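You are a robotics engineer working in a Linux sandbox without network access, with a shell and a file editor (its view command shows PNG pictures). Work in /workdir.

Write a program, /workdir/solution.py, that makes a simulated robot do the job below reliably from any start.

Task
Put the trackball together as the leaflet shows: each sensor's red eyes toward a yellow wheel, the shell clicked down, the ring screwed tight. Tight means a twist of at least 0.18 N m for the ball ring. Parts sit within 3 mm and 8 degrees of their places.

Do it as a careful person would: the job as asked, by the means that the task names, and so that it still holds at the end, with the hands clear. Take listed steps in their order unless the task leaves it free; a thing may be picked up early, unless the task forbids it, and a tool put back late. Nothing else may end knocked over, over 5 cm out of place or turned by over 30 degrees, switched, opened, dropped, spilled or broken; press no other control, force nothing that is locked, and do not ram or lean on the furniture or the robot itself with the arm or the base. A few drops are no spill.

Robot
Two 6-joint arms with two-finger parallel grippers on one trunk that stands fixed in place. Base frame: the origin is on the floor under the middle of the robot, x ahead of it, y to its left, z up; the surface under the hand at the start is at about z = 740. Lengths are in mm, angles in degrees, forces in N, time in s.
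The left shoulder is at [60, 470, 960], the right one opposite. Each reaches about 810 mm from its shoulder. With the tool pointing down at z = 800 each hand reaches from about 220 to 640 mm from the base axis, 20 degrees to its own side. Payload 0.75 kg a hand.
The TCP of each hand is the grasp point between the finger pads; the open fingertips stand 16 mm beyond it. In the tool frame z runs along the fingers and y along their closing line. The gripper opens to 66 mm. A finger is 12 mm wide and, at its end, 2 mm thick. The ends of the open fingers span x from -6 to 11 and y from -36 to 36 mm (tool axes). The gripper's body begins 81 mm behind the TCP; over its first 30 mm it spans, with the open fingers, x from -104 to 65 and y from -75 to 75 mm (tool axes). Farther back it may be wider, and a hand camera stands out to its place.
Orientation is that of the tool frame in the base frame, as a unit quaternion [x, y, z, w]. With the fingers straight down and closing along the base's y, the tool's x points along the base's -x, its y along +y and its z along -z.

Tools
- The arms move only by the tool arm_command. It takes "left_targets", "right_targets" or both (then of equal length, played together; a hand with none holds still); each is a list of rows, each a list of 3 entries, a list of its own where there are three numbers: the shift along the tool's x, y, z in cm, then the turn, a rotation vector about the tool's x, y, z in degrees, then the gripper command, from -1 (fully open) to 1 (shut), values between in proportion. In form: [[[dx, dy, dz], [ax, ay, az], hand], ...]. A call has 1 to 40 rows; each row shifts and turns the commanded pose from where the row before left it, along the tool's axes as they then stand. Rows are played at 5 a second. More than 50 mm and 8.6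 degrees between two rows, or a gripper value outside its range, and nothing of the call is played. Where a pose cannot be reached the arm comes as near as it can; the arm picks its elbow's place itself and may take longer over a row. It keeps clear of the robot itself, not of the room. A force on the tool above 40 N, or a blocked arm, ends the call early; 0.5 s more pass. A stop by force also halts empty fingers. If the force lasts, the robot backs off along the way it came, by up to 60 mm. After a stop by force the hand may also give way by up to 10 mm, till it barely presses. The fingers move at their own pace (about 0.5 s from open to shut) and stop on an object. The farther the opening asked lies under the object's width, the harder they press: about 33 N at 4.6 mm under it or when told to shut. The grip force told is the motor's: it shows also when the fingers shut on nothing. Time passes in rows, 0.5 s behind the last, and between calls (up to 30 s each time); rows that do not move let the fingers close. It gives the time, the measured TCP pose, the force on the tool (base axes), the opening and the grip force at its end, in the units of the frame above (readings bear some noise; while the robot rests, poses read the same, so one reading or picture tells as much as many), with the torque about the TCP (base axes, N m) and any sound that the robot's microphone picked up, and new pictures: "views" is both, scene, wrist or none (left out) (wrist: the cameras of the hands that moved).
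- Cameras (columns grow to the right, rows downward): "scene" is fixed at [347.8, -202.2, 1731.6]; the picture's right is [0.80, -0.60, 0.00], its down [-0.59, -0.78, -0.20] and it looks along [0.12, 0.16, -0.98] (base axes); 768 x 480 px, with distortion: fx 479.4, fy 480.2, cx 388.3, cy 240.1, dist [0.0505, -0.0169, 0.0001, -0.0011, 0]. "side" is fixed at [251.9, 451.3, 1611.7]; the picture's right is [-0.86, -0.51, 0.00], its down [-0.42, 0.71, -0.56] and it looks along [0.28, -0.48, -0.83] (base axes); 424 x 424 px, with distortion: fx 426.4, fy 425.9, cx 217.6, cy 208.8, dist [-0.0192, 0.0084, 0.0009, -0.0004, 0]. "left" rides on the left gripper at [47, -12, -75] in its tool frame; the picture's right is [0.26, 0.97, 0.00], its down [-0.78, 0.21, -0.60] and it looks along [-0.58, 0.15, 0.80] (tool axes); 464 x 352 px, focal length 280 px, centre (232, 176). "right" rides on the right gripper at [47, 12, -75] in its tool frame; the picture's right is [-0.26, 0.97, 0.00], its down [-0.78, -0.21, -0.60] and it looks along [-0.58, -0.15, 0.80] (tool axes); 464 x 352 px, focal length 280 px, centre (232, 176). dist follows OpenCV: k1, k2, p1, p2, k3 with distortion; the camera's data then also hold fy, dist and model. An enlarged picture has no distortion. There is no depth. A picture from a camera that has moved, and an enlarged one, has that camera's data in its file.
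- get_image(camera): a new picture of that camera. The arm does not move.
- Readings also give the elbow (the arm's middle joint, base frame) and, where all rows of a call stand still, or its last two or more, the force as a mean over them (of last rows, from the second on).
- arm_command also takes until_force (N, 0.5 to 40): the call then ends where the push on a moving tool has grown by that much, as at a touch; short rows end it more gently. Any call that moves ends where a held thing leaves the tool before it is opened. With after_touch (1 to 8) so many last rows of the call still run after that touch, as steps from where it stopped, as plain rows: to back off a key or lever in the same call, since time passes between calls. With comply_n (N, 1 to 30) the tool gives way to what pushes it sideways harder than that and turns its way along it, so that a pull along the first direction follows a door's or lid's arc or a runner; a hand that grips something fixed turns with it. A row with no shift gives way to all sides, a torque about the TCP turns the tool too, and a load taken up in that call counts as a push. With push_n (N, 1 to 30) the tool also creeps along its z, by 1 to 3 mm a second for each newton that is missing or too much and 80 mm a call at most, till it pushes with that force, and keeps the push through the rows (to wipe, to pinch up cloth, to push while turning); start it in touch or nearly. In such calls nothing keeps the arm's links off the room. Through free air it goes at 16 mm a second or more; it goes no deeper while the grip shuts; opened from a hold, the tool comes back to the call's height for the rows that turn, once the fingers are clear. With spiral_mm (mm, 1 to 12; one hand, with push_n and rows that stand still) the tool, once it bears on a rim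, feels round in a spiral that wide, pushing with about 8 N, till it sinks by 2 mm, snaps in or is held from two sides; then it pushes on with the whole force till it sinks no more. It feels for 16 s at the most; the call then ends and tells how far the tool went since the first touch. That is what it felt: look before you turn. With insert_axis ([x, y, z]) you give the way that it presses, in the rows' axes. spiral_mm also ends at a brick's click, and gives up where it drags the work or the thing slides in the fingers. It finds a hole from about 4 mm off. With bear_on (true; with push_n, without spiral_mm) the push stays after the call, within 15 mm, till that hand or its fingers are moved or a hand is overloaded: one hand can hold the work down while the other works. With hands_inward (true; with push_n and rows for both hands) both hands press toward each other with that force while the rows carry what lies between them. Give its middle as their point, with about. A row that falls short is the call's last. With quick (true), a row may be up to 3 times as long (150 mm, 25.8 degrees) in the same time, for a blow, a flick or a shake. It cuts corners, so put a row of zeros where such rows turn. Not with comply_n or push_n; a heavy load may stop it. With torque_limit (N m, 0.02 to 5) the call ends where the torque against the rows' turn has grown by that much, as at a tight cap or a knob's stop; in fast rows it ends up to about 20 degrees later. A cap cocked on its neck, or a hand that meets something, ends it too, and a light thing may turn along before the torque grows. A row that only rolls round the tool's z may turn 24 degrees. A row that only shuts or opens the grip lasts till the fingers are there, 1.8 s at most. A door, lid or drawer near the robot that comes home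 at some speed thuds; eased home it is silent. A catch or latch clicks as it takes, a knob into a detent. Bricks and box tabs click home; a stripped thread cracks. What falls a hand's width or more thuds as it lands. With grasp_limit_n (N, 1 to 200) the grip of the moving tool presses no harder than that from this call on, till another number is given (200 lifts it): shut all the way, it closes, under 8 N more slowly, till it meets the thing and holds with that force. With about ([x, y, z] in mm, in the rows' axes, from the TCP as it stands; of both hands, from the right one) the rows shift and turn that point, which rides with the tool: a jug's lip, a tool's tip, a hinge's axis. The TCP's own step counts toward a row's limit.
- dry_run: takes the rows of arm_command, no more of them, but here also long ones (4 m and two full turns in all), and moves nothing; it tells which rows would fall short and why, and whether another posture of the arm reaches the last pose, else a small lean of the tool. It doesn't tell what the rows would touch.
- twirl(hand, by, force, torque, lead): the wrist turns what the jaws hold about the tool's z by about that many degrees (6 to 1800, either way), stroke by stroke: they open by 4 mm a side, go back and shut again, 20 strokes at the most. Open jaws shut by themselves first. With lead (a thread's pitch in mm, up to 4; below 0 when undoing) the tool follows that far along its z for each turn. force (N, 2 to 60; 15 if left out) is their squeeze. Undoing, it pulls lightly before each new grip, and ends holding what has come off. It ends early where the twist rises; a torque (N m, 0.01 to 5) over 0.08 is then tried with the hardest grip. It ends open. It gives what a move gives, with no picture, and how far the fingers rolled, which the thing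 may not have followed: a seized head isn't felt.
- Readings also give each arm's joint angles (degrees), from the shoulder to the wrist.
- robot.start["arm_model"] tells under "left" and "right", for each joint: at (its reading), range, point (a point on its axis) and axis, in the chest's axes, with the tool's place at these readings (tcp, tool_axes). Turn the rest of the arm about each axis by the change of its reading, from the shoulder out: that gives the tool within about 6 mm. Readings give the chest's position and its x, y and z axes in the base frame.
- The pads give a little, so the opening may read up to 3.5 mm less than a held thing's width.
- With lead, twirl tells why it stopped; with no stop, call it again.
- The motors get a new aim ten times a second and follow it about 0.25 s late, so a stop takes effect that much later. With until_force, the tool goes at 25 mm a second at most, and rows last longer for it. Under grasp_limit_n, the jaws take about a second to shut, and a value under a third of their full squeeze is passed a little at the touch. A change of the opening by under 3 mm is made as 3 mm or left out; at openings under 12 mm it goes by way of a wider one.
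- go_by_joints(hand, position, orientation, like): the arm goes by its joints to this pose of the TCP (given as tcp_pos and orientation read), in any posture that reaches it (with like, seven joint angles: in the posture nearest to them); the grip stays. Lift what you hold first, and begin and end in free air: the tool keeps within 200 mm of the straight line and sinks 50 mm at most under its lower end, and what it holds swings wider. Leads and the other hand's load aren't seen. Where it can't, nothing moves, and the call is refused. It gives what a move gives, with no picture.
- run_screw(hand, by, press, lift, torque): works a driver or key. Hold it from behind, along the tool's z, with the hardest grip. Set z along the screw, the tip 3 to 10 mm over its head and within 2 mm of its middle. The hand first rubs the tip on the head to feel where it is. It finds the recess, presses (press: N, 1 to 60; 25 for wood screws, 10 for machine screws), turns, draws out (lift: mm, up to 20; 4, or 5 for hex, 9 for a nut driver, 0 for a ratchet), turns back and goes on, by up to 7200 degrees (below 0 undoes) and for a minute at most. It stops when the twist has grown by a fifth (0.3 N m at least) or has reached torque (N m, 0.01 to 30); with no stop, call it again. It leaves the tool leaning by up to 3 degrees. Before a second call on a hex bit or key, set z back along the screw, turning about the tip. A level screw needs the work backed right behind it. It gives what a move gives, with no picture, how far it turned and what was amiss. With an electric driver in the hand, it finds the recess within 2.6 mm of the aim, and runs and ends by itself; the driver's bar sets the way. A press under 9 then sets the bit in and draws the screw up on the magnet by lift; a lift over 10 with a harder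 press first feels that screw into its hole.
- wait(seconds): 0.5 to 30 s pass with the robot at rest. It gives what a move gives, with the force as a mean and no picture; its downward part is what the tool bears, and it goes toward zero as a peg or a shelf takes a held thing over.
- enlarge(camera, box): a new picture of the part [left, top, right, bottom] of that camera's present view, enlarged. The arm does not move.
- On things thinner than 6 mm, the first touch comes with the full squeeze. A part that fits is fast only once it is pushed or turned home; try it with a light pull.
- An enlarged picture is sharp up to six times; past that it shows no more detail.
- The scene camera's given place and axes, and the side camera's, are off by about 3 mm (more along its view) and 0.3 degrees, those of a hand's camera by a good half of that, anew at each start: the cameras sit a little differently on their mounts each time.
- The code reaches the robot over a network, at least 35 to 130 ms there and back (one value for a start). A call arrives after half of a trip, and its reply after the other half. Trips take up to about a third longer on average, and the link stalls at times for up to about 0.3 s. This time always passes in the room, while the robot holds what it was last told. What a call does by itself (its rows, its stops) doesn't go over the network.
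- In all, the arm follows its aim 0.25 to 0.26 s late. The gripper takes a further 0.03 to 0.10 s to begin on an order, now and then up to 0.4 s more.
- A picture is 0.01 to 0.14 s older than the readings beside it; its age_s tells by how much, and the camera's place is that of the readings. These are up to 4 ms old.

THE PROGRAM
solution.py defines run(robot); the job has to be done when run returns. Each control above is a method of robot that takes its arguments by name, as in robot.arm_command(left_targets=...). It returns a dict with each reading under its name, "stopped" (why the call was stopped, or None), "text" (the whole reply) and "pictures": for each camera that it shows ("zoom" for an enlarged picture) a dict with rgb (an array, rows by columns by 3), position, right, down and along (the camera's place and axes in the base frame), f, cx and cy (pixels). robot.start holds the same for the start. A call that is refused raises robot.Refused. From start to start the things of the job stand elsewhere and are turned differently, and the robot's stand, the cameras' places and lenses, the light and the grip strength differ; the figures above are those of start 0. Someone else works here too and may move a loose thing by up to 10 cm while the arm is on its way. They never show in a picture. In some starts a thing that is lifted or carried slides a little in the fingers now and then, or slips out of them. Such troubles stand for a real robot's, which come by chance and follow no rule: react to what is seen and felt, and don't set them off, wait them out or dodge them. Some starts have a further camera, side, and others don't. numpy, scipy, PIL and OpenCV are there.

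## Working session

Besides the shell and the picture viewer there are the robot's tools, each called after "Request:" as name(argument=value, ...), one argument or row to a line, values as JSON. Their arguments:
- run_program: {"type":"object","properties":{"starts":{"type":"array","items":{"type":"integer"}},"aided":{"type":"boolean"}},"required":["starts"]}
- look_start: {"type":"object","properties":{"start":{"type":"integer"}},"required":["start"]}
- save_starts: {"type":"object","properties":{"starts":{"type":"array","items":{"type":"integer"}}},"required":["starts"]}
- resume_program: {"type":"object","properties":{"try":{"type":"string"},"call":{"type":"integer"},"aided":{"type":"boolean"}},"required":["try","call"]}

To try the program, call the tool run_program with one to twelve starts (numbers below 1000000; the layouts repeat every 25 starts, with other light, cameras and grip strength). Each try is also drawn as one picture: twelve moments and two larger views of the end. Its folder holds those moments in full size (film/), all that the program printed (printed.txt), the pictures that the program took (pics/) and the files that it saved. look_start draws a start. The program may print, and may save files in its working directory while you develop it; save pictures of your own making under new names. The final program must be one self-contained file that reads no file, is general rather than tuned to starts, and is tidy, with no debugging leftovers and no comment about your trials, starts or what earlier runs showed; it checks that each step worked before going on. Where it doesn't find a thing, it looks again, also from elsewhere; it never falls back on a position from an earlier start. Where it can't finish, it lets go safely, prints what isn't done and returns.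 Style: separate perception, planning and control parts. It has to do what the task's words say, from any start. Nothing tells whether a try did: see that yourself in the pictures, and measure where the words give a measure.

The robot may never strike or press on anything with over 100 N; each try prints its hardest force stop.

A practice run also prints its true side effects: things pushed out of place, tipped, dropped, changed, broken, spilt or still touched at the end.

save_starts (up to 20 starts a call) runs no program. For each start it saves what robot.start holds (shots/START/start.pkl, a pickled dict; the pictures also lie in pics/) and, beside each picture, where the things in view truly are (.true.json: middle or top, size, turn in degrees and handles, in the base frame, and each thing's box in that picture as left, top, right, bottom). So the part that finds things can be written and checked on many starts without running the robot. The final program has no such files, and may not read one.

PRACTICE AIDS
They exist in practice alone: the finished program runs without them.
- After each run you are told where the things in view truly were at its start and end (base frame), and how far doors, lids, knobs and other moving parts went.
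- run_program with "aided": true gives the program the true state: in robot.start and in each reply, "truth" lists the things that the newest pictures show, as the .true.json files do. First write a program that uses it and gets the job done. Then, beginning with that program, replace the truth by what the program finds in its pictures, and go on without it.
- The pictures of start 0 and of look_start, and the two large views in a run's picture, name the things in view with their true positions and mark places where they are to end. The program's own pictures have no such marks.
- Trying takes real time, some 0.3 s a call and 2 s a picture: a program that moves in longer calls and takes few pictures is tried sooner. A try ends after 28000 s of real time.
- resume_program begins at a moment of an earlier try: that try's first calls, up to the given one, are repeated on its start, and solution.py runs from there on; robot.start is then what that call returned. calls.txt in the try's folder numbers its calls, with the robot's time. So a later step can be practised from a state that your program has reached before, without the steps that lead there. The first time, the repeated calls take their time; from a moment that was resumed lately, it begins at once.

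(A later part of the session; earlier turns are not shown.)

Request:
run_program(
  starts=[324,325,326,327,328,329,330,331,332,333,334,335],
)

```text
start 324: the program ran to its end; ended at 112 s after 111 calls; force stops 0; side effects: none; picture: runs/065_start324/film.png
truly, at the start (base frame, mm): trackball base middle [530.0, 14.0, 752.0], turned -85.0 degrees; encoder roller middle [539.0, 216.0, 758.0], turned -40.0 degrees; sensor board middle [545.0, 148.0, 762.0], turned -97.0 degrees; encoder roller middle [442.0, 308.0, 748.0], turned 38.0 degrees; sensor board middle [472.0, 157.0, 762.0], turned -97.0 degrees; idler roller middle [555.0, 283.0, 756.0], turned -23.0 degrees; tracker ball middle [545.0, -274.0, 773.0], turned -93.0 degrees; trackball shell middle [474.0, -133.0, 766.0], turned 79.0 degrees; ball ring middle [440.0, -276.0, 755.0], turned 170.0 degrees; shell holder middle [513.0, -201.0, 754.0], turned -93.0 degrees; roller holder middle [520.0, 204.0, 754.0], turned -97.0 degrees
truly, at the end (base frame, mm): trackball base middle [591.0, 36.0, 752.0], turned -86.0 degrees; encoder roller middle [539.0, 216.0, 758.0], turned -40.0 degrees; sensor board middle [545.0, 148.0, 762.0], turned -97.0 degrees; encoder roller middle [442.0, 308.0, 748.0], turned 38.0 degrees; sensor board middle [472.0, 157.0, 762.0], turned -97.0 degrees; idler roller middle [555.0, 283.0, 756.0], turned -23.0 degrees; tracker ball middle [545.0, -274.0, 773.0], turned -93.0 degrees; trackball shell middle [474.0, -133.0, 766.0], turned 79.0 degrees; ball ring middle [440.0, -276.0, 755.0], turned 170.0 degrees
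Setback: the base is not where it was.
Setback: the base is out of reach.
Setback: the base is out of reach.
Setback: the base is out of reach.
Setback: the base is out of reach.
Setback: the base is out of reach.
Setback: the base is out of reach.
Setback: the base is out of reach.
Setback: the base is out of reach.
Setback: the base is out of reach.
Setback: the base is out of reach.
Setback: the base is out of reach.
Not done: the encoder roller is not fitted; the encoder roller is not fitted; the idler roller is not fitted; the sensor is not fitted; the sensor is not fitted; the shell is not fitted; the ball is not fitted; the ring is not fitted; the shell is not clicked down; the ring is not tight.

start 325: the program ran to its end; ended at 884 s after 521 calls; force stops 0; side effects: none; picture: runs/065_start325/film.png
truly, at the start (base frame, mm): trackball base middle [450.0, 11.0, 752.0], turned 162.0 degrees; encoder roller middle [482.0, 124.0, 748.0], turned 6.0 degrees; sensor board middle [552.0, 168.0, 762.0], turned -90.0 degrees; encoder roller middle [488.0, 211.0, 758.0], turned -23.0 degrees; sensor board middle [478.0, 168.0, 762.0], turned -90.0 degrees; idler roller middle [505.0, 353.0, 746.0], turned -20.0 degrees; tracker ball middle [557.0, -292.0, 773.0], turned -93.0 degrees; trackball shell middle [521.0, -172.0, 766.0], turned -93.0 degrees; ball ring middle [491.0, -312.0, 755.0], turned 76.0 degrees; shell holder middle [525.0, -218.0, 754.0], turned -93.0 degrees; roller holder middle [520.0, 220.0, 754.0], turned -90.0 degrees
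truly, at the end (base frame, mm): trackball base middle [256.0, 33.0, 752.0], turned 169.0 degrees; encoder roller middle [234.0, 38.0, 760.0], turned -101.0 degrees; sensor board middle [241.0, 67.0, 760.0], turned -101.0 degrees; encoder roller middle [262.0, -4.0, 760.0], turned 169.0 degrees; sensor board middle [292.0, -9.0, 760.0], turned 169.0 degrees; idler roller middle [272.0, 33.0, 760.0], turned -56.0 degrees; tracker ball middle [254.0, 21.0, 771.0], turned -103.0 degrees; trackball shell middle [256.0, 33.0, 764.0], turned 169.0 degrees; ball ring middle [254.0, 21.0, 780.0], turned -100.0 degrees
Setback: the left arm fell short.
Setback: the left arm fell short.
Setback: the grip on the encoder roller failed.
The trackball is assembled.

start 326: the program ran to its end; ended at 722 s after 454 calls; force stops 0; side effects: none; picture: runs/065_start326/film.png
truly, at the start (base frame, mm): trackball base middle [494.0, 51.0, 752.0], turned -100.0 degrees; encoder roller middle [515.0, 258.0, 763.0], turned -90.0 degrees; sensor board middle [502.0, 168.0, 762.0], turned -90.0 degrees; encoder roller middle [373.0, 187.0, 748.0], turned 88.0 degrees; sensor board middle [428.0, 168.0, 762.0], turned -90.0 degrees; idler roller middle [375.0, 277.0, 746.0], turned 96.0 degrees; tracker ball middle [534.0, -254.0, 769.0], turned -131.0 degrees; trackball shell middle [403.0, -99.0, 765.0], turned -80.0 degrees; ball ring middle [384.0, -208.0, 755.0], turned 18.0 degrees; roller holder middle [470.0, 220.0, 754.0], turned -90.0 degrees; shell holder middle [458.0, -160.0, 754.0], turned -80.0 degrees
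truly, at the end (base frame, mm): trackball base middle [287.0, 33.0, 752.0], turned -94.0 degrees; encoder roller middle [323.0, 43.0, 760.0], turned -94.0 degrees; sensor board middle [324.0, 73.0, 760.0], turned -94.0 degrees; encoder roller middle [286.0, 11.0, 760.0], turned -4.0 degrees; sensor board middle [255.0, 13.0, 760.0], turned -4.0 degrees; idler roller middle [285.0, 49.0, 760.0], turned 41.0 degrees; tracker ball middle [300.0, 32.0, 771.0], turned -132.0 degrees; trackball shell middle [287.0, 33.0, 764.0], turned -94.0 degrees; ball ring middle [300.0, 32.0, 780.0], turned -146.0 degrees; shell holder middle [458.0, -160.0, 754.0], turned -80.0 degrees; roller holder middle [473.0, 220.0, 754.0], turned -90.0 degrees
The trackball is assembled.

start 327: the program ran to its end; ended at 715 s after 467 calls; force stops 0; side effects: none; picture: runs/065_start327/film.png
truly, at the start (base frame, mm): trackball base middle [468.0, 28.0, 752.0], turned -87.0 degrees; encoder roller middle [539.0, 254.0, 763.0], turned -93.0 degrees; sensor board middle [522.0, 164.0, 762.0], turned -93.0 degrees; encoder roller middle [495.0, 336.0, 748.0], turned -159.0 degrees; sensor board middle [448.0, 168.0, 762.0], turned -93.0 degrees; idler roller middle [474.0, 248.0, 756.0], turned 146.0 degrees; tracker ball middle [556.0, -272.0, 773.0], turned -90.0 degrees; trackball shell middle [485.0, -136.0, 766.0], turned -26.0 degrees; ball ring middle [485.0, -305.0, 755.0], turned -141.0 degrees; shell holder middle [520.0, -200.0, 754.0], turned -90.0 degrees; roller holder middle [493.0, 218.0, 754.0], turned -93.0 degrees
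truly, at the end (base frame, mm): trackball base middle [285.0, 29.0, 752.0], turned -90.0 degrees; encoder roller middle [320.0, 43.0, 760.0], turned -90.0 degrees; sensor board middle [320.0, 72.0, 760.0], turned -90.0 degrees; encoder roller middle [285.0, 7.0, 760.0], turned 0.0 degrees; sensor board middle [255.0, 7.0, 760.0], turned 0.0 degrees; idler roller middle [282.0, 45.0, 760.0], turned -135.0 degrees; tracker ball middle [298.0, 29.0, 771.0], turned -90.0 degrees; trackball shell middle [285.0, 29.0, 764.0], turned -90.0 degrees; ball ring middle [298.0, 29.0, 780.0], turned 39.0 degrees; roller holder middle [493.0, 218.0, 754.0], turned -93.0 degrees
Setback: the base is not where it was.
The trackball is assembled.

start 328: the program ran to its end; ended at 783 s after 488 calls; force stops 0; side effects: none; picture: runs/065_start328/film.png
truly, at the start (base frame, mm): trackball base middle [503.0, 31.0, 752.0], turned -94.0 degrees; encoder roller middle [587.0, 296.0, 756.0], turned -114.0 degrees; sensor board middle [552.0, 168.0, 762.0], turned -90.0 degrees; encoder roller middle [446.0, 139.0, 757.0], turned -174.0 degrees; sensor board middle [478.0, 168.0, 762.0], turned -90.0 degrees; idler roller middle [566.0, 122.0, 749.0], turned -67.0 degrees; tracker ball middle [570.0, -276.0, 773.0], turned -64.0 degrees; trackball shell middle [491.0, -140.0, 766.0], turned 42.0 degrees; ball ring middle [426.0, -292.0, 753.0], turned 111.0 degrees; shell holder middle [515.0, -205.0, 754.0], turned -95.0 degrees; roller holder middle [520.0, 220.0, 754.0], turned -90.0 degrees; trackball leaflet middle [762.0, -12.0, 873.0], turned -98.0 degrees
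truly, at the end (base frame, mm): trackball base middle [283.0, 26.0, 752.0], turned -87.0 degrees; encoder roller middle [283.0, 3.0, 760.0], turned 3.0 degrees; sensor board middle [253.0, 2.0, 760.0], turned 3.0 degrees; encoder roller middle [317.0, 41.0, 760.0], turned -87.0 degrees; sensor board middle [315.0, 70.0, 760.0], turned -87.0 degrees; idler roller middle [278.0, 41.0, 760.0], turned -132.0 degrees; tracker ball middle [295.0, 26.0, 771.0], turned -54.0 degrees; trackball shell middle [283.0, 26.0, 764.0], turned -87.0 degrees; ball ring middle [295.0, 26.0, 780.0], turned -67.0 degrees
Setback: the base is not where it was.
The trackball is assembled.

start 329: the program ran to its end; ended at 697 s after 454 calls; force stops 0; side effects: none; picture: runs/065_start329/film.png
truly, at the start (base frame, mm): trackball base middle [496.0, -31.0, 752.0], turned -99.0 degrees; encoder roller middle [550.0, 197.0, 758.0], turned 80.0 degrees; sensor board middle [552.0, 118.0, 762.0], turned -90.0 degrees; encoder roller middle [425.0, 209.0, 752.0], turned 134.0 degrees; sensor board middle [478.0, 118.0, 762.0], turned -90.0 degrees; idler roller middle [466.0, 170.0, 756.0], turned -27.0 degrees; tracker ball middle [478.0, -303.0, 769.0], turned 11.0 degrees; trackball shell middle [512.0, -209.0, 766.0], turned -83.0 degrees; ball ring middle [497.0, -370.0, 754.0], turned -161.0 degrees; shell holder middle [524.0, -253.0, 754.0], turned -83.0 degrees; roller holder middle [520.0, 170.0, 754.0], turned -90.0 degrees
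truly, at the end (base frame, mm): trackball base middle [281.0, 34.0, 752.0], turned -102.0 degrees; encoder roller middle [318.0, 40.0, 760.0], turned -102.0 degrees; sensor board middle [246.0, 19.0, 760.0], turned -12.0 degrees; encoder roller middle [276.0, 12.0, 760.0], turned -12.0 degrees; sensor board middle [324.0, 69.0, 760.0], turned -102.0 degrees; idler roller middle [280.0, 50.0, 760.0], turned 33.0 degrees; tracker ball middle [293.0, 31.0, 771.0], turned -4.0 degrees; trackball shell middle [281.0, 34.0, 764.0], turned -102.0 degrees; ball ring middle [293.0, 31.0, 780.0], turned 27.0 degrees
The trackball is assembled.

start 330: the program ran to its end; ended at 823 s after 490 calls; force stops 0; side effects: none; picture: runs/065_start330/film.png
truly, at the start (base frame, mm): trackball base middle [486.0, 16.0, 752.0], turned 9.0 degrees; encoder roller middle [434.0, 276.0, 752.0], turned -159.0 degrees; sensor board middle [574.0, 159.0, 762.0], turned -84.0 degrees; encoder roller middle [383.0, 174.0, 748.0], turned -38.0 degrees; sensor board middle [500.0, 152.0, 762.0], turned -84.0 degrees; idler roller middle [524.0, 234.0, 756.0], turned 18.0 degrees; tracker ball middle [574.0, -210.0, 769.0], turned 10.0 degrees; trackball shell middle [435.0, -166.0, 766.0], turned 91.0 degrees; ball ring middle [459.0, -274.0, 755.0], turned -155.0 degrees; roller holder middle [537.0, 208.0, 754.0], turned -84.0 degrees; shell holder middle [531.0, -196.0, 754.0], turned -83.0 degrees
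truly, at the end (base frame, mm): trackball base middle [298.0, 23.0, 752.0], turned 9.0 degrees; encoder roller middle [321.0, 26.0, 760.0], turned 99.0 degrees; sensor board middle [325.0, -3.0, 760.0], turned 99.0 degrees; encoder roller middle [280.0, 56.0, 760.0], turned 9.0 degrees; sensor board middle [250.0, 50.0, 760.0], turned 9.0 degrees; idler roller middle [283.0, 18.0, 760.0], turned -36.0 degrees; tracker ball middle [296.0, 36.0, 771.0], turned 4.0 degrees; trackball shell middle [298.0, 23.0, 764.0], turned 9.0 degrees; ball ring middle [296.0, 36.0, 780.0], turned 38.0 degrees
The trackball is assembled.

start 331: the program ran to its end; ended at 752 s after 458 calls; force stops 0; side effects: none; picture: runs/065_start331/film.png
truly, at the start (base frame, mm): trackball base middle [459.0, 29.0, 752.0], turned 111.0 degrees; encoder roller middle [572.0, 207.0, 758.0], turned 75.0 degrees; sensor board middle [552.0, 168.0, 762.0], turned -90.0 degrees; encoder roller middle [518.0, 258.0, 763.0], turned -90.0 degrees; sensor board middle [478.0, 168.0, 762.0], turned -90.0 degrees; idler roller middle [422.0, 199.0, 749.0], turned 152.0 degrees; tracker ball middle [536.0, -311.0, 773.0], turned -99.0 degrees; trackball shell middle [463.0, -180.0, 766.0], turned 48.0 degrees; ball ring middle [455.0, -319.0, 755.0], turned 32.0 degrees; shell holder middle [511.0, -234.0, 754.0], turned -99.0 degrees; trackball leaflet middle [743.0, -31.0, 873.0], turned -92.0 degrees; roller holder middle [520.0, 220.0, 754.0], turned -90.0 degrees
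truly, at the end (base frame, mm): trackball base middle [307.0, 37.0, 752.0], turned 110.0 degrees; encoder roller middle [299.0, 58.0, 760.0], turned -160.0 degrees; sensor board middle [328.0, 69.0, 760.0], turned -160.0 degrees; encoder roller middle [279.0, 13.0, 760.0], turned 110.0 degrees; sensor board middle [289.0, -15.0, 760.0], turned 110.0 degrees; idler roller middle [315.0, 23.0, 760.0], turned 65.0 degrees; tracker ball middle [295.0, 33.0, 771.0], turned -109.0 degrees; trackball shell middle [307.0, 37.0, 764.0], turned 110.0 degrees; ball ring middle [295.0, 33.0, 780.0], turned -127.0 degrees
The trackball is assembled.

start 332: the program ran to its end; ended at 733 s after 465 calls; force stops 0; side effects: none; picture: runs/065_start332/film.png
truly, at the start (base frame, mm): trackball base middle [551.0, -22.0, 752.0], turned -98.0 degrees; encoder roller middle [582.0, 232.0, 758.0], turned 88.0 degrees; sensor board middle [552.0, 118.0, 762.0], turned -90.0 degrees; encoder roller middle [518.0, 208.0, 763.0], turned -90.0 degrees; sensor board middle [478.0, 118.0, 762.0], turned -90.0 degrees; idler roller middle [440.0, 75.0, 751.0], turned 65.0 degrees; tracker ball middle [567.0, -313.0, 773.0], turned -77.0 degrees; trackball shell middle [478.0, -202.0, 766.0], turned 152.0 degrees; ball ring middle [445.0, -354.0, 753.0], turned -5.0 degrees; shell holder middle [516.0, -251.0, 754.0], turned -77.0 degrees; folded orange t-shirt middle [534.0, 846.0, 769.0], turned -89.0 degrees; folded orange t-shirt middle [539.0, 852.0, 750.0], turned -91.0 degrees
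truly, at the end (base frame, mm): trackball base middle [268.0, 28.0, 752.0], turned -98.0 degrees; encoder roller middle [264.0, 6.0, 760.0], turned -8.0 degrees; sensor board middle [234.0, 11.0, 760.0], turned -8.0 degrees; encoder roller middle [304.0, 36.0, 760.0], turned -98.0 degrees; sensor board middle [308.0, 66.0, 760.0], turned -98.0 degrees; idler roller middle [267.0, 45.0, 760.0], turned 37.0 degrees; tracker ball middle [280.0, 27.0, 771.0], turned -83.0 degrees; trackball shell middle [268.0, 28.0, 764.0], turned -99.0 degrees; ball ring middle [280.0, 27.0, 780.0], turned 175.0 degrees
The trackball is assembled.

start 333: the program ran to its end; ended at 784 s after 490 calls; force stops 0; side effects: none; picture: runs/065_start333/film.png
truly, at the start (base frame, mm): trackball base middle [495.0, -27.0, 752.0], turned 87.0 degrees; encoder roller middle [535.0, 211.0, 763.0], turned -81.0 degrees; sensor board middle [536.0, 120.0, 762.0], turned -81.0 degrees; encoder roller middle [489.0, 204.0, 763.0], turned -81.0 degrees; sensor board middle [463.0, 109.0, 762.0], turned -81.0 degrees; idler roller middle [516.0, 71.0, 749.0], turned -118.0 degrees; tracker ball middle [582.0, -317.0, 773.0], turned -124.0 degrees; trackball shell middle [444.0, -191.0, 765.0], turned 47.0 degrees; ball ring middle [435.0, -367.0, 751.0], turned -40.0 degrees; shell holder middle [520.0, -250.0, 754.0], turned -90.0 degrees; roller holder middle [497.0, 167.0, 754.0], turned -81.0 degrees
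truly, at the end (base frame, mm): trackball base middle [308.0, 30.0, 752.0], turned 78.0 degrees; encoder roller middle [313.0, 52.0, 760.0], turned 168.0 degrees; sensor board middle [343.0, 45.0, 760.0], turned 168.0 degrees; encoder roller middle [272.0, 25.0, 760.0], turned 78.0 degrees; sensor board middle [265.0, -4.0, 760.0], turned 78.0 degrees; idler roller middle [309.0, 14.0, 760.0], turned -147.0 degrees; tracker ball middle [296.0, 33.0, 771.0], turned -110.0 degrees; trackball shell middle [308.0, 30.0, 764.0], turned 78.0 degrees; ball ring middle [296.0, 33.0, 780.0], turned 134.0 degrees; roller holder middle [496.0, 167.0, 754.0], turned -81.0 degrees
Setback: the right arm was stopped in row 8 (right hand): the held thing left the tool; the commanded pose is now the measured one.
The trackball is assembled.

start 334: the program ran to its end; ended at 879 s after 533 calls; force stops 0; side effects: none; picture: runs/065_start334/film.png
truly, at the start (base frame, mm): trackball base middle [554.0, 23.0, 752.0], turned -102.0 degrees; encoder roller middle [515.0, 314.0, 752.0], turned 142.0 degrees; sensor board middle [552.0, 170.0, 762.0], turned -86.0 degrees; encoder roller middle [479.0, 240.0, 758.0], turned 117.0 degrees; sensor board middle [479.0, 165.0, 762.0], turned -86.0 degrees; idler roller middle [479.0, 80.0, 746.0], turned -174.0 degrees; tracker ball middle [559.0, -302.0, 769.0], turned 87.0 degrees; trackball shell middle [543.0, -152.0, 766.0], turned -96.0 degrees; ball ring middle [495.0, -261.0, 755.0], turned 84.0 degrees; shell holder middle [544.0, -198.0, 754.0], turned -96.0 degrees; roller holder middle [517.0, 220.0, 754.0], turned -86.0 degrees
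truly, at the end (base frame, mm): trackball base middle [281.0, 36.0, 752.0], turned -101.0 degrees; encoder roller middle [318.0, 42.0, 760.0], turned -101.0 degrees; sensor board middle [247.0, 21.0, 760.0], turned -11.0 degrees; encoder roller middle [276.0, 14.0, 760.0], turned -11.0 degrees; sensor board middle [323.0, 72.0, 760.0], turned -101.0 degrees; idler roller middle [281.0, 52.0, 760.0], turned -146.0 degrees; tracker ball middle [294.0, 34.0, 771.0], turned 79.0 degrees; trackball shell middle [281.0, 36.0, 764.0], turned -101.0 degrees; ball ring middle [294.0, 34.0, 780.0], turned -85.0 degrees
Setback: the grip on the encoder roller failed.
The trackball is assembled.

start 335: the program ran to its end; ended at 854 s after 541 calls; force stops 0; side effects: none; picture: runs/065_start335/film.png
truly, at the start (base frame, mm): trackball base middle [578.0, 31.0, 752.0], turned -35.0 degrees; encoder roller middle [564.0, 258.0, 758.0], turned 24.0 degrees; sensor board middle [552.0, 168.0, 762.0], turned -90.0 degrees; encoder roller middle [535.0, 338.0, 748.0], turned -164.0 degrees; sensor board middle [478.0, 168.0, 762.0], turned -90.0 degrees; idler roller middle [492.0, 207.0, 756.0], turned -161.0 degrees; tracker ball middle [569.0, -304.0, 772.0], turned 141.0 degrees; trackball shell middle [514.0, -171.0, 766.0], turned -96.0 degrees; ball ring middle [446.0, -317.0, 755.0], turned -155.0 degrees; roller holder middle [520.0, 220.0, 754.0], turned -90.0 degrees; shell holder middle [516.0, -216.0, 754.0], turned -96.0 degrees; trackball leaflet middle [790.0, 96.0, 873.0], turned -94.0 degrees
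truly, at the end (base frame, mm): trackball base middle [291.0, 21.0, 752.0], turned -23.0 degrees; encoder roller middle [311.0, 11.0, 760.0], turned 67.0 degrees; sensor board middle [299.0, -16.0, 760.0], turned 67.0 degrees; encoder roller middle [292.0, 58.0, 760.0], turned -23.0 degrees; sensor board middle [264.0, 69.0, 760.0], turned -23.0 degrees; idler roller middle [275.0, 23.0, 760.0], turned 112.0 degrees; tracker ball middle [296.0, 32.0, 771.0], turned 150.0 degrees; trackball shell middle [291.0, 21.0, 764.0], turned -23.0 degrees; ball ring middle [296.0, 32.0, 780.0], turned 31.0 degrees
Setback: the left arm was stopped in row 6 (left hand): the held thing left the tool; the commanded pose is now the measured one.
Setback: the left arm was stopped in row 5 (left hand): the held thing left the tool; the commanded pose is now the measured one.
Setback: the grip on the encoder roller failed.
The trackball is assembled.
```

```bash
cd /workdir && cp solution_065_final.py solution.py; head -12 runs/065_start324/log.txt | cut -c1-300; echo; grep -v " try " runs/065_start325/log.txt | sed -n 3,60p | cut -c1-200 | grep -v "right_\|left_\|chest\|joints allow"; cat src/52_lanes.py src/40_chain.py
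```

```text
   3 mount left 0.82 (3.69 0.23 -7.12 | 0.1 0.0 -0.1)
   8 mount right 0.88 (2.82 1.07 -1.70 | -0.3 -0.1 0.2)
  10 survey scene shell(468 -132 748;79)3.7 base(524 14 740;-86)2.2 leaflet(686 -49 740;-95)2.1 roller h(516 202 739;-98)1.7 shell ho(506 -199 738;-93)3.3 ball(539 -275 768;0)2.5 ring(435 -275 750;0)1.9 encoder (438 306 748;37)1.7 encoder (535 214 758;-43)1.6 sensor(538 149 762;90)1.7 sensor(465 159
  25   see#1 base r30 s0.25 l0.29 /6 n122 (-14.32 41.58 14.93 | 11.9 9.3 -0.0)
  25 Setback: the base is not where it was.
  35 survey scene shell(468 -132 748;79)3.7 base(585 35 740;-86)2.3 leaflet(686 -43 740;-95)2.1 roller h(516 202 739;-98)1.7 shell ho(506 -199 738;-93)3.3 ball(539 -275 768;-1)2.5 ring(434 -276 748;-4)2.0 encoder (438 306 748;37)1.7 encoder (535 214 758;-43)1.6 sensor(538 149 762;90)1.7 sensor(465 1
  35 Setback: the base is out of reach.
  42 survey scene shell(468 -132 748;79)3.7 base(585 35 740;-86)2.3 leaflet(686 -46 740;-95)2.1 roller h(516 203 739;-98)1.7 shell ho(506 -199 738;-93)3.3 ball(540 -274 768;-6)2.5 ring(435 -275 750;1)1.9 encoder (438 306 748;37)1.7 encoder (535 214 757;-43)1.6 sensor(538 149 762;90)1.7 sensor(465 15
  42 Setback: the base is out of reach.
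  49 survey scene shell(468 -132 748;79)3.7 base(585 35 740;-86)2.3 leaflet(686 -46 740;-95)2.1 roller h(516 202 739;-98)1.7 shell ho(506 -199 738;-93)3.3 ball(539 -275 768;3)2.5 ring(434 -275 748;5)2.0 encoder (438 306 748;37)1.7 encoder (535 214 758;-43)1.6 sensor(538 149 762;90)1.7 sensor(465 159
  49 Setback: the base is out of reach.
  56 survey scene shell(468 -132 748;79)3.7 base(585 35 740;-86)2.3 leaflet(686 -46 740;-95)2.1 roller h(516 202 739;-98)1.7 shell ho(506 -199 738;-93)3.3 ball(539 -275 768;4)2.5 ring(434 -275 749;-6)2.0 encoder (438 306 748;37)1.7 encoder (535 214 757;-43)1.6 sensor(538 149 762;90)1.7 sensor(465 15

  10 survey scene shell(527 -169 747;-93)4.4 base(455 15 740;162)2.2 leaflet(695 155 740;-83)1.2 roller h(525 224 739;-90)1.8 shell ho(529 -213 740;-93)3.9 ball(564 -288 769;-2)2.5 ring(498 -309 746;-
  28   see#1 base r30 s0.69 l0.86 /6 n316 (23.01 21.02 -2.25 | 0.7 0.8 -1.8)
  28    base [443.0 19.1 740.0 | -0.2 0.0 yaw 162.1] [-2.06  0.16 -0.88 -0.35  1.48  0.06]
  28 pick base left [443.0 19.1 740.0 | -0.2 0.0 yaw 162.1] cost 17 w 30.2 39.2 prog 1.0 tilt 0
  32   see#2 base r12 s0.29 l0.26 /4 n136 (5.80 9.35 4.34 | 1.1 0.2 -2.9)
  32   see#3 base r30 s0.65 l0.82 /6 n293 (27.23 16.16 -0.24 | -0.1 0.5 -3.2)
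  32    base [411.5 12.4 739.9 | -0.2 -0.1 yaw 159.0] [-2.11  0.17 -0.9  -0.17  1.66 -0.02]
  46    settled 5 (-0.21 -0.47 1.41 | 0.0 0.1 -0.0)
  47       sink (0.00 -0.98 -8.48 | 0.0 0.1 -0.0) lag 1.9 [-0.4  1.   2.8]
  49       sink (-0.42 -0.35 -5.36 | -0.1 -0.0 -0.0) lag 2.8 [-0.3  0.   2.9]
  51       sink (-0.08 -0.50 -0.84 | -0.1 -0.0 -0.0) lag 2.2 [-0.3 -0.6  3.6]
  52       sink (0.01 -0.54 -0.64 | -0.1 -0.0 -0.0) lag 3.0 [-0.9  0.4  2.5]
  53       sink (-0.18 -0.47 0.96 | -0.1 -0.0 -0.0) lag 2.4 [-0.7  0.9  2.7]
  53    at (-0.18 -0.47 0.96 | -0.1 -0.0 -0.0)
  54    width 30.1
  56       haul [ 7.25  3.12 -0.19] [0.58 0.25 0.  ] [13.1 -6.5 -3.3] 30.2
  58       haul [ 1.99 -0.7  -0.29] [0.74 0.19 0.  ] [ 11.3 -12.6  -2.8] 30.2
  60       haul [ 3.64  1.32 -0.58] [1.03 0.3  0.  ] [12.8 -8.8 -2.8] 30.2
  61       haul [ 1.93 -0.88 -0.55] [1.18 0.23 0.  ] [12.9 -9.3 -3.6] 30.2
  63       haul [ 1.15  0.29 -0.58] [1.28 0.25 0.  ] [12.7 -7.9 -2.4] 30.4
  65       haul [ 0.51  0.06 -0.44] [1.32 0.26 0.  ] [10.9 -7.8 -4.8] 30.5
  67       haul [ 1.8   0.06 -0.77] [1.46 0.26 0.  ] [11.  -7.8 -3.7] 30.5
  69       haul [ 1.17 -0.24 -0.91] [1.56 0.24 0.  ] [10.  -7.7 -3.5] 30.6
  70 time_s: 70.4
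left hand out of reach, approached as far as the arm can: row 3 (row 3: the arm would meet the robot's body; short by 4.0 mm and 1.0 degrees)
  70 Setback: the left arm fell short.
  74 time_s: 74.0
left hand out of reach, approached as far as the arm can: row 1 (row 1: the arm would meet the robot's body; short by 8.0 mm and 1.0 degrees)
# ----------------------------------------------------------------------------- planning: ways and spots on the table

WORK_SPOT = np.array([295.0, 35.0, TABLE])
BASE_RIM = np.r_[grid((-55, 55), (-67, -67), 0, 6.0), grid((-55, 55), (67, 67), 0, 6.0),
                 grid((-55, -55), (-67, 67), 0, 6.0), grid((55, 55), (-67, 67), 0, 6.0)]


class Floor:
    """How far each point of the table lies from the nearest body and from the table's near edge."""

    def __init__(self, bodies):
        bare = np.ones((np.ptp(TABLE_XS), np.ptp(TABLE_YS)), np.uint8)
        bare[0] = 0
        for shape, frame in bodies:
            cv2.fillConvexPoly(bare, cv2.convexHull(self.cells(apply(frame, shape.corners))[:, ::-1].copy()), 0)
        self.distance = cv2.distanceTransform(bare, cv2.DIST_L2, 5)

    @staticmethod
    def cells(points):
        return (points[..., :2] - (TABLE_XS[0], TABLE_YS[0])).round().astype(np.int32)

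    def clearance(self, points):
        cells = np.clip(self.cells(points), 0, np.array(self.distance.shape) - 1)
        return self.distance[cells[..., 0], cells[..., 1]]


def plan_lane(bench):
    """Shifts, 20 mm or so apart, that slide the base past the other things to where both arms reach all of it."""
    floor, rim = Floor([thing.body for thing in bench.things]), apply(bench.base.frame, BASE_RIM)
    lanes = []
    for aside in grid((-10, 10), (-20, 20), 0, 15.0):
        goal = (WORK_SPOT + aside - bench.neck) * [1, 1, 0]
        count = int(np.linalg.norm(goal) / 20) + 2
        shares = np.arange(1, count + 1) / count
        for corner, swerve in itertools.product((0.15, 0.35, 0.6), either_way(10, 20, 35, 50, 70)):
            swerves = np.interp(shares, (0, corner, 1), (0, swerve, 0))
            lane = np.outer(shares, goal) + np.outer(swerves, unit(np.cross(Z, goal)))
            cramp = np.maximum(16 - floor.clearance(rim + lane[:, None]).min(1), 0)
            lanes.append((np.linalg.norm(aside) + 0.5 * abs(swerve) / np.sqrt(corner) + cramp @ cramp, lane))
    return min(lanes, key=cost_of)[1]


def in_the_way(bench, lane):
    """The rollers that the base would run into along a lane."""
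    rim = apply(bench.base.frame, BASE_RIM)
    rollers = bench.loose(ENCODER) + bench.loose(IDLER)
    floors = [Floor([roller.body]) for roller in rollers]
    return [roller for roller, floor in zip(rollers, floors)
            if floor.clearance(rim + lane[:, None]).min() < min(3.0, floor.clearance(rim).min() - 1)]


def plan_drag(arm, bench, lane, dislike):
    """How to take hold of the base, best with a finger behind the handle, to slide it along all or much of the lane."""
    def onward(grip, limit):
        start = bench.base.frame @ grip
        for progress in (1.0, 0.6, 0.35):
            middle, end = (shifted(start, lane[int(share * progress * (len(lane) - 1))]) for share in (0.5, 1))
            if arm.chain.strain(start, middle, end, above(end, 35)) < np.inf and room(end, 26, [])[1] > 10:
                return 50 * (1 - progress) + 25 * (1 - (start[:3, 1] @ unit(lane[-1])) ** 2), progress
        return np.inf, 0

    return cheapest(plan_pick(arm, bench.base, handle, bench.bodies(), onward, dislike) for handle in HANDLES)


def plan_laying_down(arm, bench):
    """How to stand the hand so that its load lies, as level as may be, on a free spot of the table; or None."""
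    shape, hold = arm.load.body
    size = np.linalg.norm(shape.corners[:, :2], axis=1).max()
    places = grid((220, 440), (arm.sign * 170, arm.sign * 400), TABLE, 10.0)
    cramp = np.maximum(size + 30 - Floor(bench.bodies()).clearance(places), 0)
    place = places[np.argmin(10 * cramp + np.linalg.norm(places[:, :2] - (300, arm.sign * 240), axis=1))]
    righting = turn_of(turn_between(inv(hold)[:3, 2], -Z))
    options = []
    for yaw, share in itertools.product(range(0, 360, 30), (0, 0.35, 0.7, 1)):
        lying = pose(place, turn(Z * yaw) @ turn(share * righting))
        lying = shifted(lying, Z * (TABLE + 2 - apply(lying, shape.corners)[:, 2].min()))
        options.append((2 * share * np.linalg.norm(righting), lying @ inv(hold)))
    return best_stance(arm, options, arm.handling, bench.bodies())
# ----------------------------------------------------------------------------- planning: the arm's kinematics

JOINTS = [0, 1, 3, 4, 5, 6]
WRIST_REACH = 592.0


class Chain:
    """Kinematics of one arm up to the point between its fingertips, with joint angles in degrees."""

    def __init__(self, model, chest):
        self.rest = np.array(model["at"], float)[JOINTS]
        self.limits = np.array(model["range"], float)[JOINTS]
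        self.points = apply(chest, np.array(model["point"], float)[JOINTS])
        self.axes = unit(np.array(model["axis"], float)[JOINTS]) @ chest[:3, :3].T
        self.tool = chest @ pose(model["tcp"], Rotation.from_matrix(np.array(model["tool_axes"]).T).as_matrix()) @ TIP
        self.roll_sign = np.sign(self.axes[5] @ self.tool[:3, 2])

    def links(self, joints):
        """The tool's pose, and each joint's point and axis."""
        rotation, shift, points, axes = np.eye(3), np.zeros(3), [], []
        for point, axis, change in zip(self.points, self.axes, joints - self.rest):
            points.append(rotation @ point + shift)
            axes.append(rotation @ axis)
            rotation = rotation @ turn(axis * change)
            shift = points[-1] - rotation @ point
        return pose(shift, rotation) @ self.tool, np.array(points), np.array(axes)

    def forward(self, joints):
        return self.links(joints)[0]

    def jacobian(self, joints):
        """The tool's pose, and its shift (mm) and turn (degrees) per degree of each joint."""
        tool, points, axes = self.links(joints)
        return tool, np.r_[np.radians(np.cross(axes, tool[:3, 3] - points)).T, axes.T]

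    def inverse(self, target, joints):
        """Joint angles near the given ones that reach the target, or None."""
        joints = np.array(joints, float)
        for _ in range(25):
            tool, jacobian = self.jacobian(joints)
            error = np.r_[target[:3, 3] - tool[:3, 3], turn_of(target[:3, :3] @ tool[:3, :3].T)]
            if np.abs(error).max() < 0.002:
                return joints
            step = np.linalg.solve(jacobian.T @ jacobian + 1e-5 * np.eye(6), jacobian.T @ error)
            joints += step / max(1.0, np.abs(step).max() / 25)
        return None

    def wrist(self, target):
        """Where the wrist is, from the shoulder, with the hand at the target."""
        return apply(target, apply(inv(self.tool), self.points[4])) - self.points[1]

    def stretch(self, target):
        """A cost of coming near the end of the arm's reach."""
        length = np.linalg.norm(self.wrist(target))
        return max(0.0, length - (WRIST_REACH - 22)) if length < WRIST_REACH else np.inf

    def strain(self, *targets):
        """A cost of the last joint nearing its limit at the targets; infinite if it must unwind or one is too far."""
        postures = [self.reach(target) for target in targets]
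        if any(joints is None for joints in postures):
            return np.inf
        rolls = np.array(postures)[:, 5]
        return 0.8 * max(0.0, np.abs(rolls).max() - 144) if np.abs(rolls).max() < 164 and np.ptp(rolls) < 90 else np.inf

    def reach(self, target):
        """Joint angles, elbow up and well within the limits, that reach the target, or None."""
        wrist = self.wrist(target)
        if np.linalg.norm(wrist) > WRIST_REACH:
            return None
        seed = np.array([-heading(wrist), 35.0, 75.0, 0.0, 60.0, 0.0])
        rest = self.forward(seed)[:3, :3].T @ target[:3, :3]
        seed[5] = self.roll_sign * heading(rest[:2, 0] + [rest[1, 1], -rest[0, 1]])
        joints = self.inverse(target, seed)
        if joints is None:
            return None
        joints[5] = wrap(joints[5])
        roomy = (joints > self.limits[:, 0] + 7).all() and (joints < self.limits[:, 1] - 7).all()
        return joints if roomy and joints[4] > 12 and abs(joints[3]) < 85 else None

    def leaning(self, target):
        """The target, leaned away from the shoulder no more than it takes to reach it, or None."""
        across = unit(np.cross(target[:3, 3] - self.points[1], Z))
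        for lean in range(0, 61, 3):
            hand = pose(target[:3, 3], turn(across * lean) @ target[:3, :3])
            if self.reach(hand) is not None:
                return hand
        return None
```

```bash
cd /workdir && ls && wc -l src/* && cat src/52_lanes.py
```

```text
__pycache__
an1.py
an2.py
an3.py
an4.py
an5.py
an6.py
an_sink.py
baseP.pkl
big.py
build.py
cache_sv.py
ckpt_a.pkl
ckpt_b.pkl
ckpt_c.pkl
ckpt_d.pkl
ckpt_e.pkl
cp.py
cs.pkl
cs.py
cs2.py
cs3.pkl
cs3.py
dev.py
devlib.py
dn.py
dn2.py
ds.pkl
ds.py
e1.py
e2.py
e3.py
e4.py
ed.py
endcheck.py
exp10.py
exp11.py
exp2.py
exp3.py
exp4.py
exp5.py
exp6.py
exp7.py
exp8.py
exp9.py
exp_ctl.py
exp_ik.py
exp_pop.py
exp_sink.py
fb3.py
fb4.py
fitbase.py
fitbase2.py
fitfinger.py
fitfinger0.py
fitparts.py
fitparts2.py
found.pkl
fr.py
fr2.py
fr3.py
front.pkl
fs.py
ih.pkl
ih.py
ih2.py
ih3.py
ih4.py
ih5.py
ih6.py
ih7.py
ih8.py
ih9.py
kin0.py
lab.py
lint.py
mk.py
mont.py
ortho.py
picks.pkl
pics
r4b.pkl
r5.pkl
r5b.pkl
r5c.pkl
rb.py
rl.py
rs.py
runs
sensor_looks.pkl
sh.py
shots
showlog.py
sl.py
solution.py
solution_041.py
solution_046.py
solution_047.py
solution_048.py
solution_050.py
solution_051_final.py
solution_055_final.py
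solution_065_final.py
src
src_ctx10a
src_ctx10b
src_ctx11a
src_ctx11b
src_ctx12a
src_ctx13a
src_ctx14a
src_ctx14b
src_ctx4
src_ctx5
src_ctx6
src_ctx7
src_ctx9a
st.py
st2.py
start0
sv.py
t1.py
t2.py
t3.py
tb.py
td.py
td2.py
tidy1.py
tj.py
tj2.py
tj3.py
tl.py
tm.py
tp.py
tp2.py
tp3.py
tp4.py
tp5.py
truths.py
ts.pkl
ts.py
ts2.py
ts3.py
ts4.py
ts5.py
tw.py
v
vm.py
vs.py
     9 src/00_head.py
   168 src/10_geometry.py
    12 src/12_dev.py
   166 src/20_shapes.py
   311 src/30_edges.py
    82 src/34_survey.py
   142 src/35_detect.py
    93 src/36_handcam.py
   130 src/38_bench.py
    87 src/40_chain.py
    33 src/45_room.py
   190 src/50_grips.py
    78 src/52_lanes.py
   317 src/60_arm.py
   529 src/70_job.py
  2347 total
# ----------------------------------------------------------------------------- planning: ways and spots on the table

WORK_SPOT = np.array([295.0, 35.0, TABLE])
BASE_RIM = np.r_[grid((-55, 55), (-67, -67), 0, 6.0), grid((-55, 55), (67, 67), 0, 6.0),
                 grid((-55, -55), (-67, 67), 0, 6.0), grid((55, 55), (-67, 67), 0, 6.0)]


class Floor:
    """How far each point of the table lies from the nearest body and from the table's near edge."""

    def __init__(self, bodies):
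        bare = np.ones((np.ptp(TABLE_XS), np.ptp(TABLE_YS)), np.uint8)
        bare[0] = 0
        for shape, frame in bodies:
            cv2.fillConvexPoly(bare, cv2.convexHull(self.cells(apply(frame, shape.corners))[:, ::-1].copy()), 0)
        self.distance = cv2.distanceTransform(bare, cv2.DIST_L2, 5)

    @staticmethod
    def cells(points):
        return (points[..., :2] - (TABLE_XS[0], TABLE_YS[0])).round().astype(np.int32)

    def clearance(self, points):
        cells = np.clip(self.cells(points), 0, np.array(self.distance.shape) - 1)
        return self.distance[cells[..., 0], cells[..., 1]]


def plan_lane(bench):
    """Shifts, 20 mm or so apart, that slide the base past the other things to where both arms reach all of it."""
    floor, rim = Floor([thing.body for thing in bench.things]), apply(bench.base.frame, BASE_RIM)
    lanes = []
    for aside in grid((-10, 10), (-20, 20), 0, 15.0):
        goal = (WORK_SPOT + aside - bench.neck) * [1, 1, 0]
        count = int(np.linalg.norm(goal) / 20) + 2
        shares = np.arange(1, count + 1) / count
        for corner, swerve in itertools.product((0.15, 0.35, 0.6), either_way(10, 20, 35, 50, 70)):
            swerves = np.interp(shares, (0, corner, 1), (0, swerve, 0))
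            lane = np.outer(shares, goal) + np.outer(swerves, unit(np.cross(Z, goal)))
            cramp = np.maximum(16 - floor.clearance(rim + lane[:, None]).min(1), 0)
            lanes.append((np.linalg.norm(aside) + 0.5 * abs(swerve) / np.sqrt(corner) + cramp @ cramp, lane))
    return min(lanes, key=cost_of)[1]


def in_the_way(bench, lane):
    """The rollers that the base would run into along a lane."""
    rim = apply(bench.base.frame, BASE_RIM)
    rollers = bench.loose(ENCODER) + bench.loose(IDLER)
    floors = [Floor([roller.body]) for roller in rollers]
    return [roller for roller, floor in zip(rollers, floors)
            if floor.clearance(rim + lane[:, None]).min() < min(3.0, floor.clearance(rim).min() - 1)]


def plan_drag(arm, bench, lane, dislike):
    """How to take hold of the base, best with a finger behind the handle, to slide it along all or much of the lane."""
    def onward(grip, limit):
        start = bench.base.frame @ grip
        for progress in (1.0, 0.6, 0.35):
            middle, end = (shifted(start, lane[int(share * progress * (len(lane) - 1))]) for share in (0.5, 1))
            if arm.chain.strain(start, middle, end, above(end, 35)) < np.inf and room(end, 26, [])[1] > 10:
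                return 50 * (1 - progress) + 25 * (1 - (start[:3, 1] @ unit(lane[-1])) ** 2), progress
        return np.inf, 0

    return cheapest(plan_pick(arm, bench.base, handle, bench.bodies(), onward, dislike) for handle in HANDLES)


def plan_laying_down(arm, bench):
    """How to stand the hand so that its load lies, as level as may be, on a free spot of the table; or None."""
    shape, hold = arm.load.body
    size = np.linalg.norm(shape.corners[:, :2], axis=1).max()
    places = grid((220, 440), (arm.sign * 170, arm.sign * 400), TABLE, 10.0)
    cramp = np.maximum(size + 30 - Floor(bench.bodies()).clearance(places), 0)
    place = places[np.argmin(10 * cramp + np.linalg.norm(places[:, :2] - (300, arm.sign * 240), axis=1))]
    righting = turn_of(turn_between(inv(hold)[:3, 2], -Z))
    options = []
    for yaw, share in itertools.product(range(0, 360, 30), (0, 0.35, 0.7, 1)):
        lying = pose(place, turn(Z * yaw) @ turn(share * righting))
        lying = shifted(lying, Z * (TABLE + 2 - apply(lying, shape.corners)[:, 2].min()))
        options.append((2 * share * np.linalg.norm(righting), lying @ inv(hold)))
    return best_stance(arm, options, arm.handling, bench.bodies())
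```

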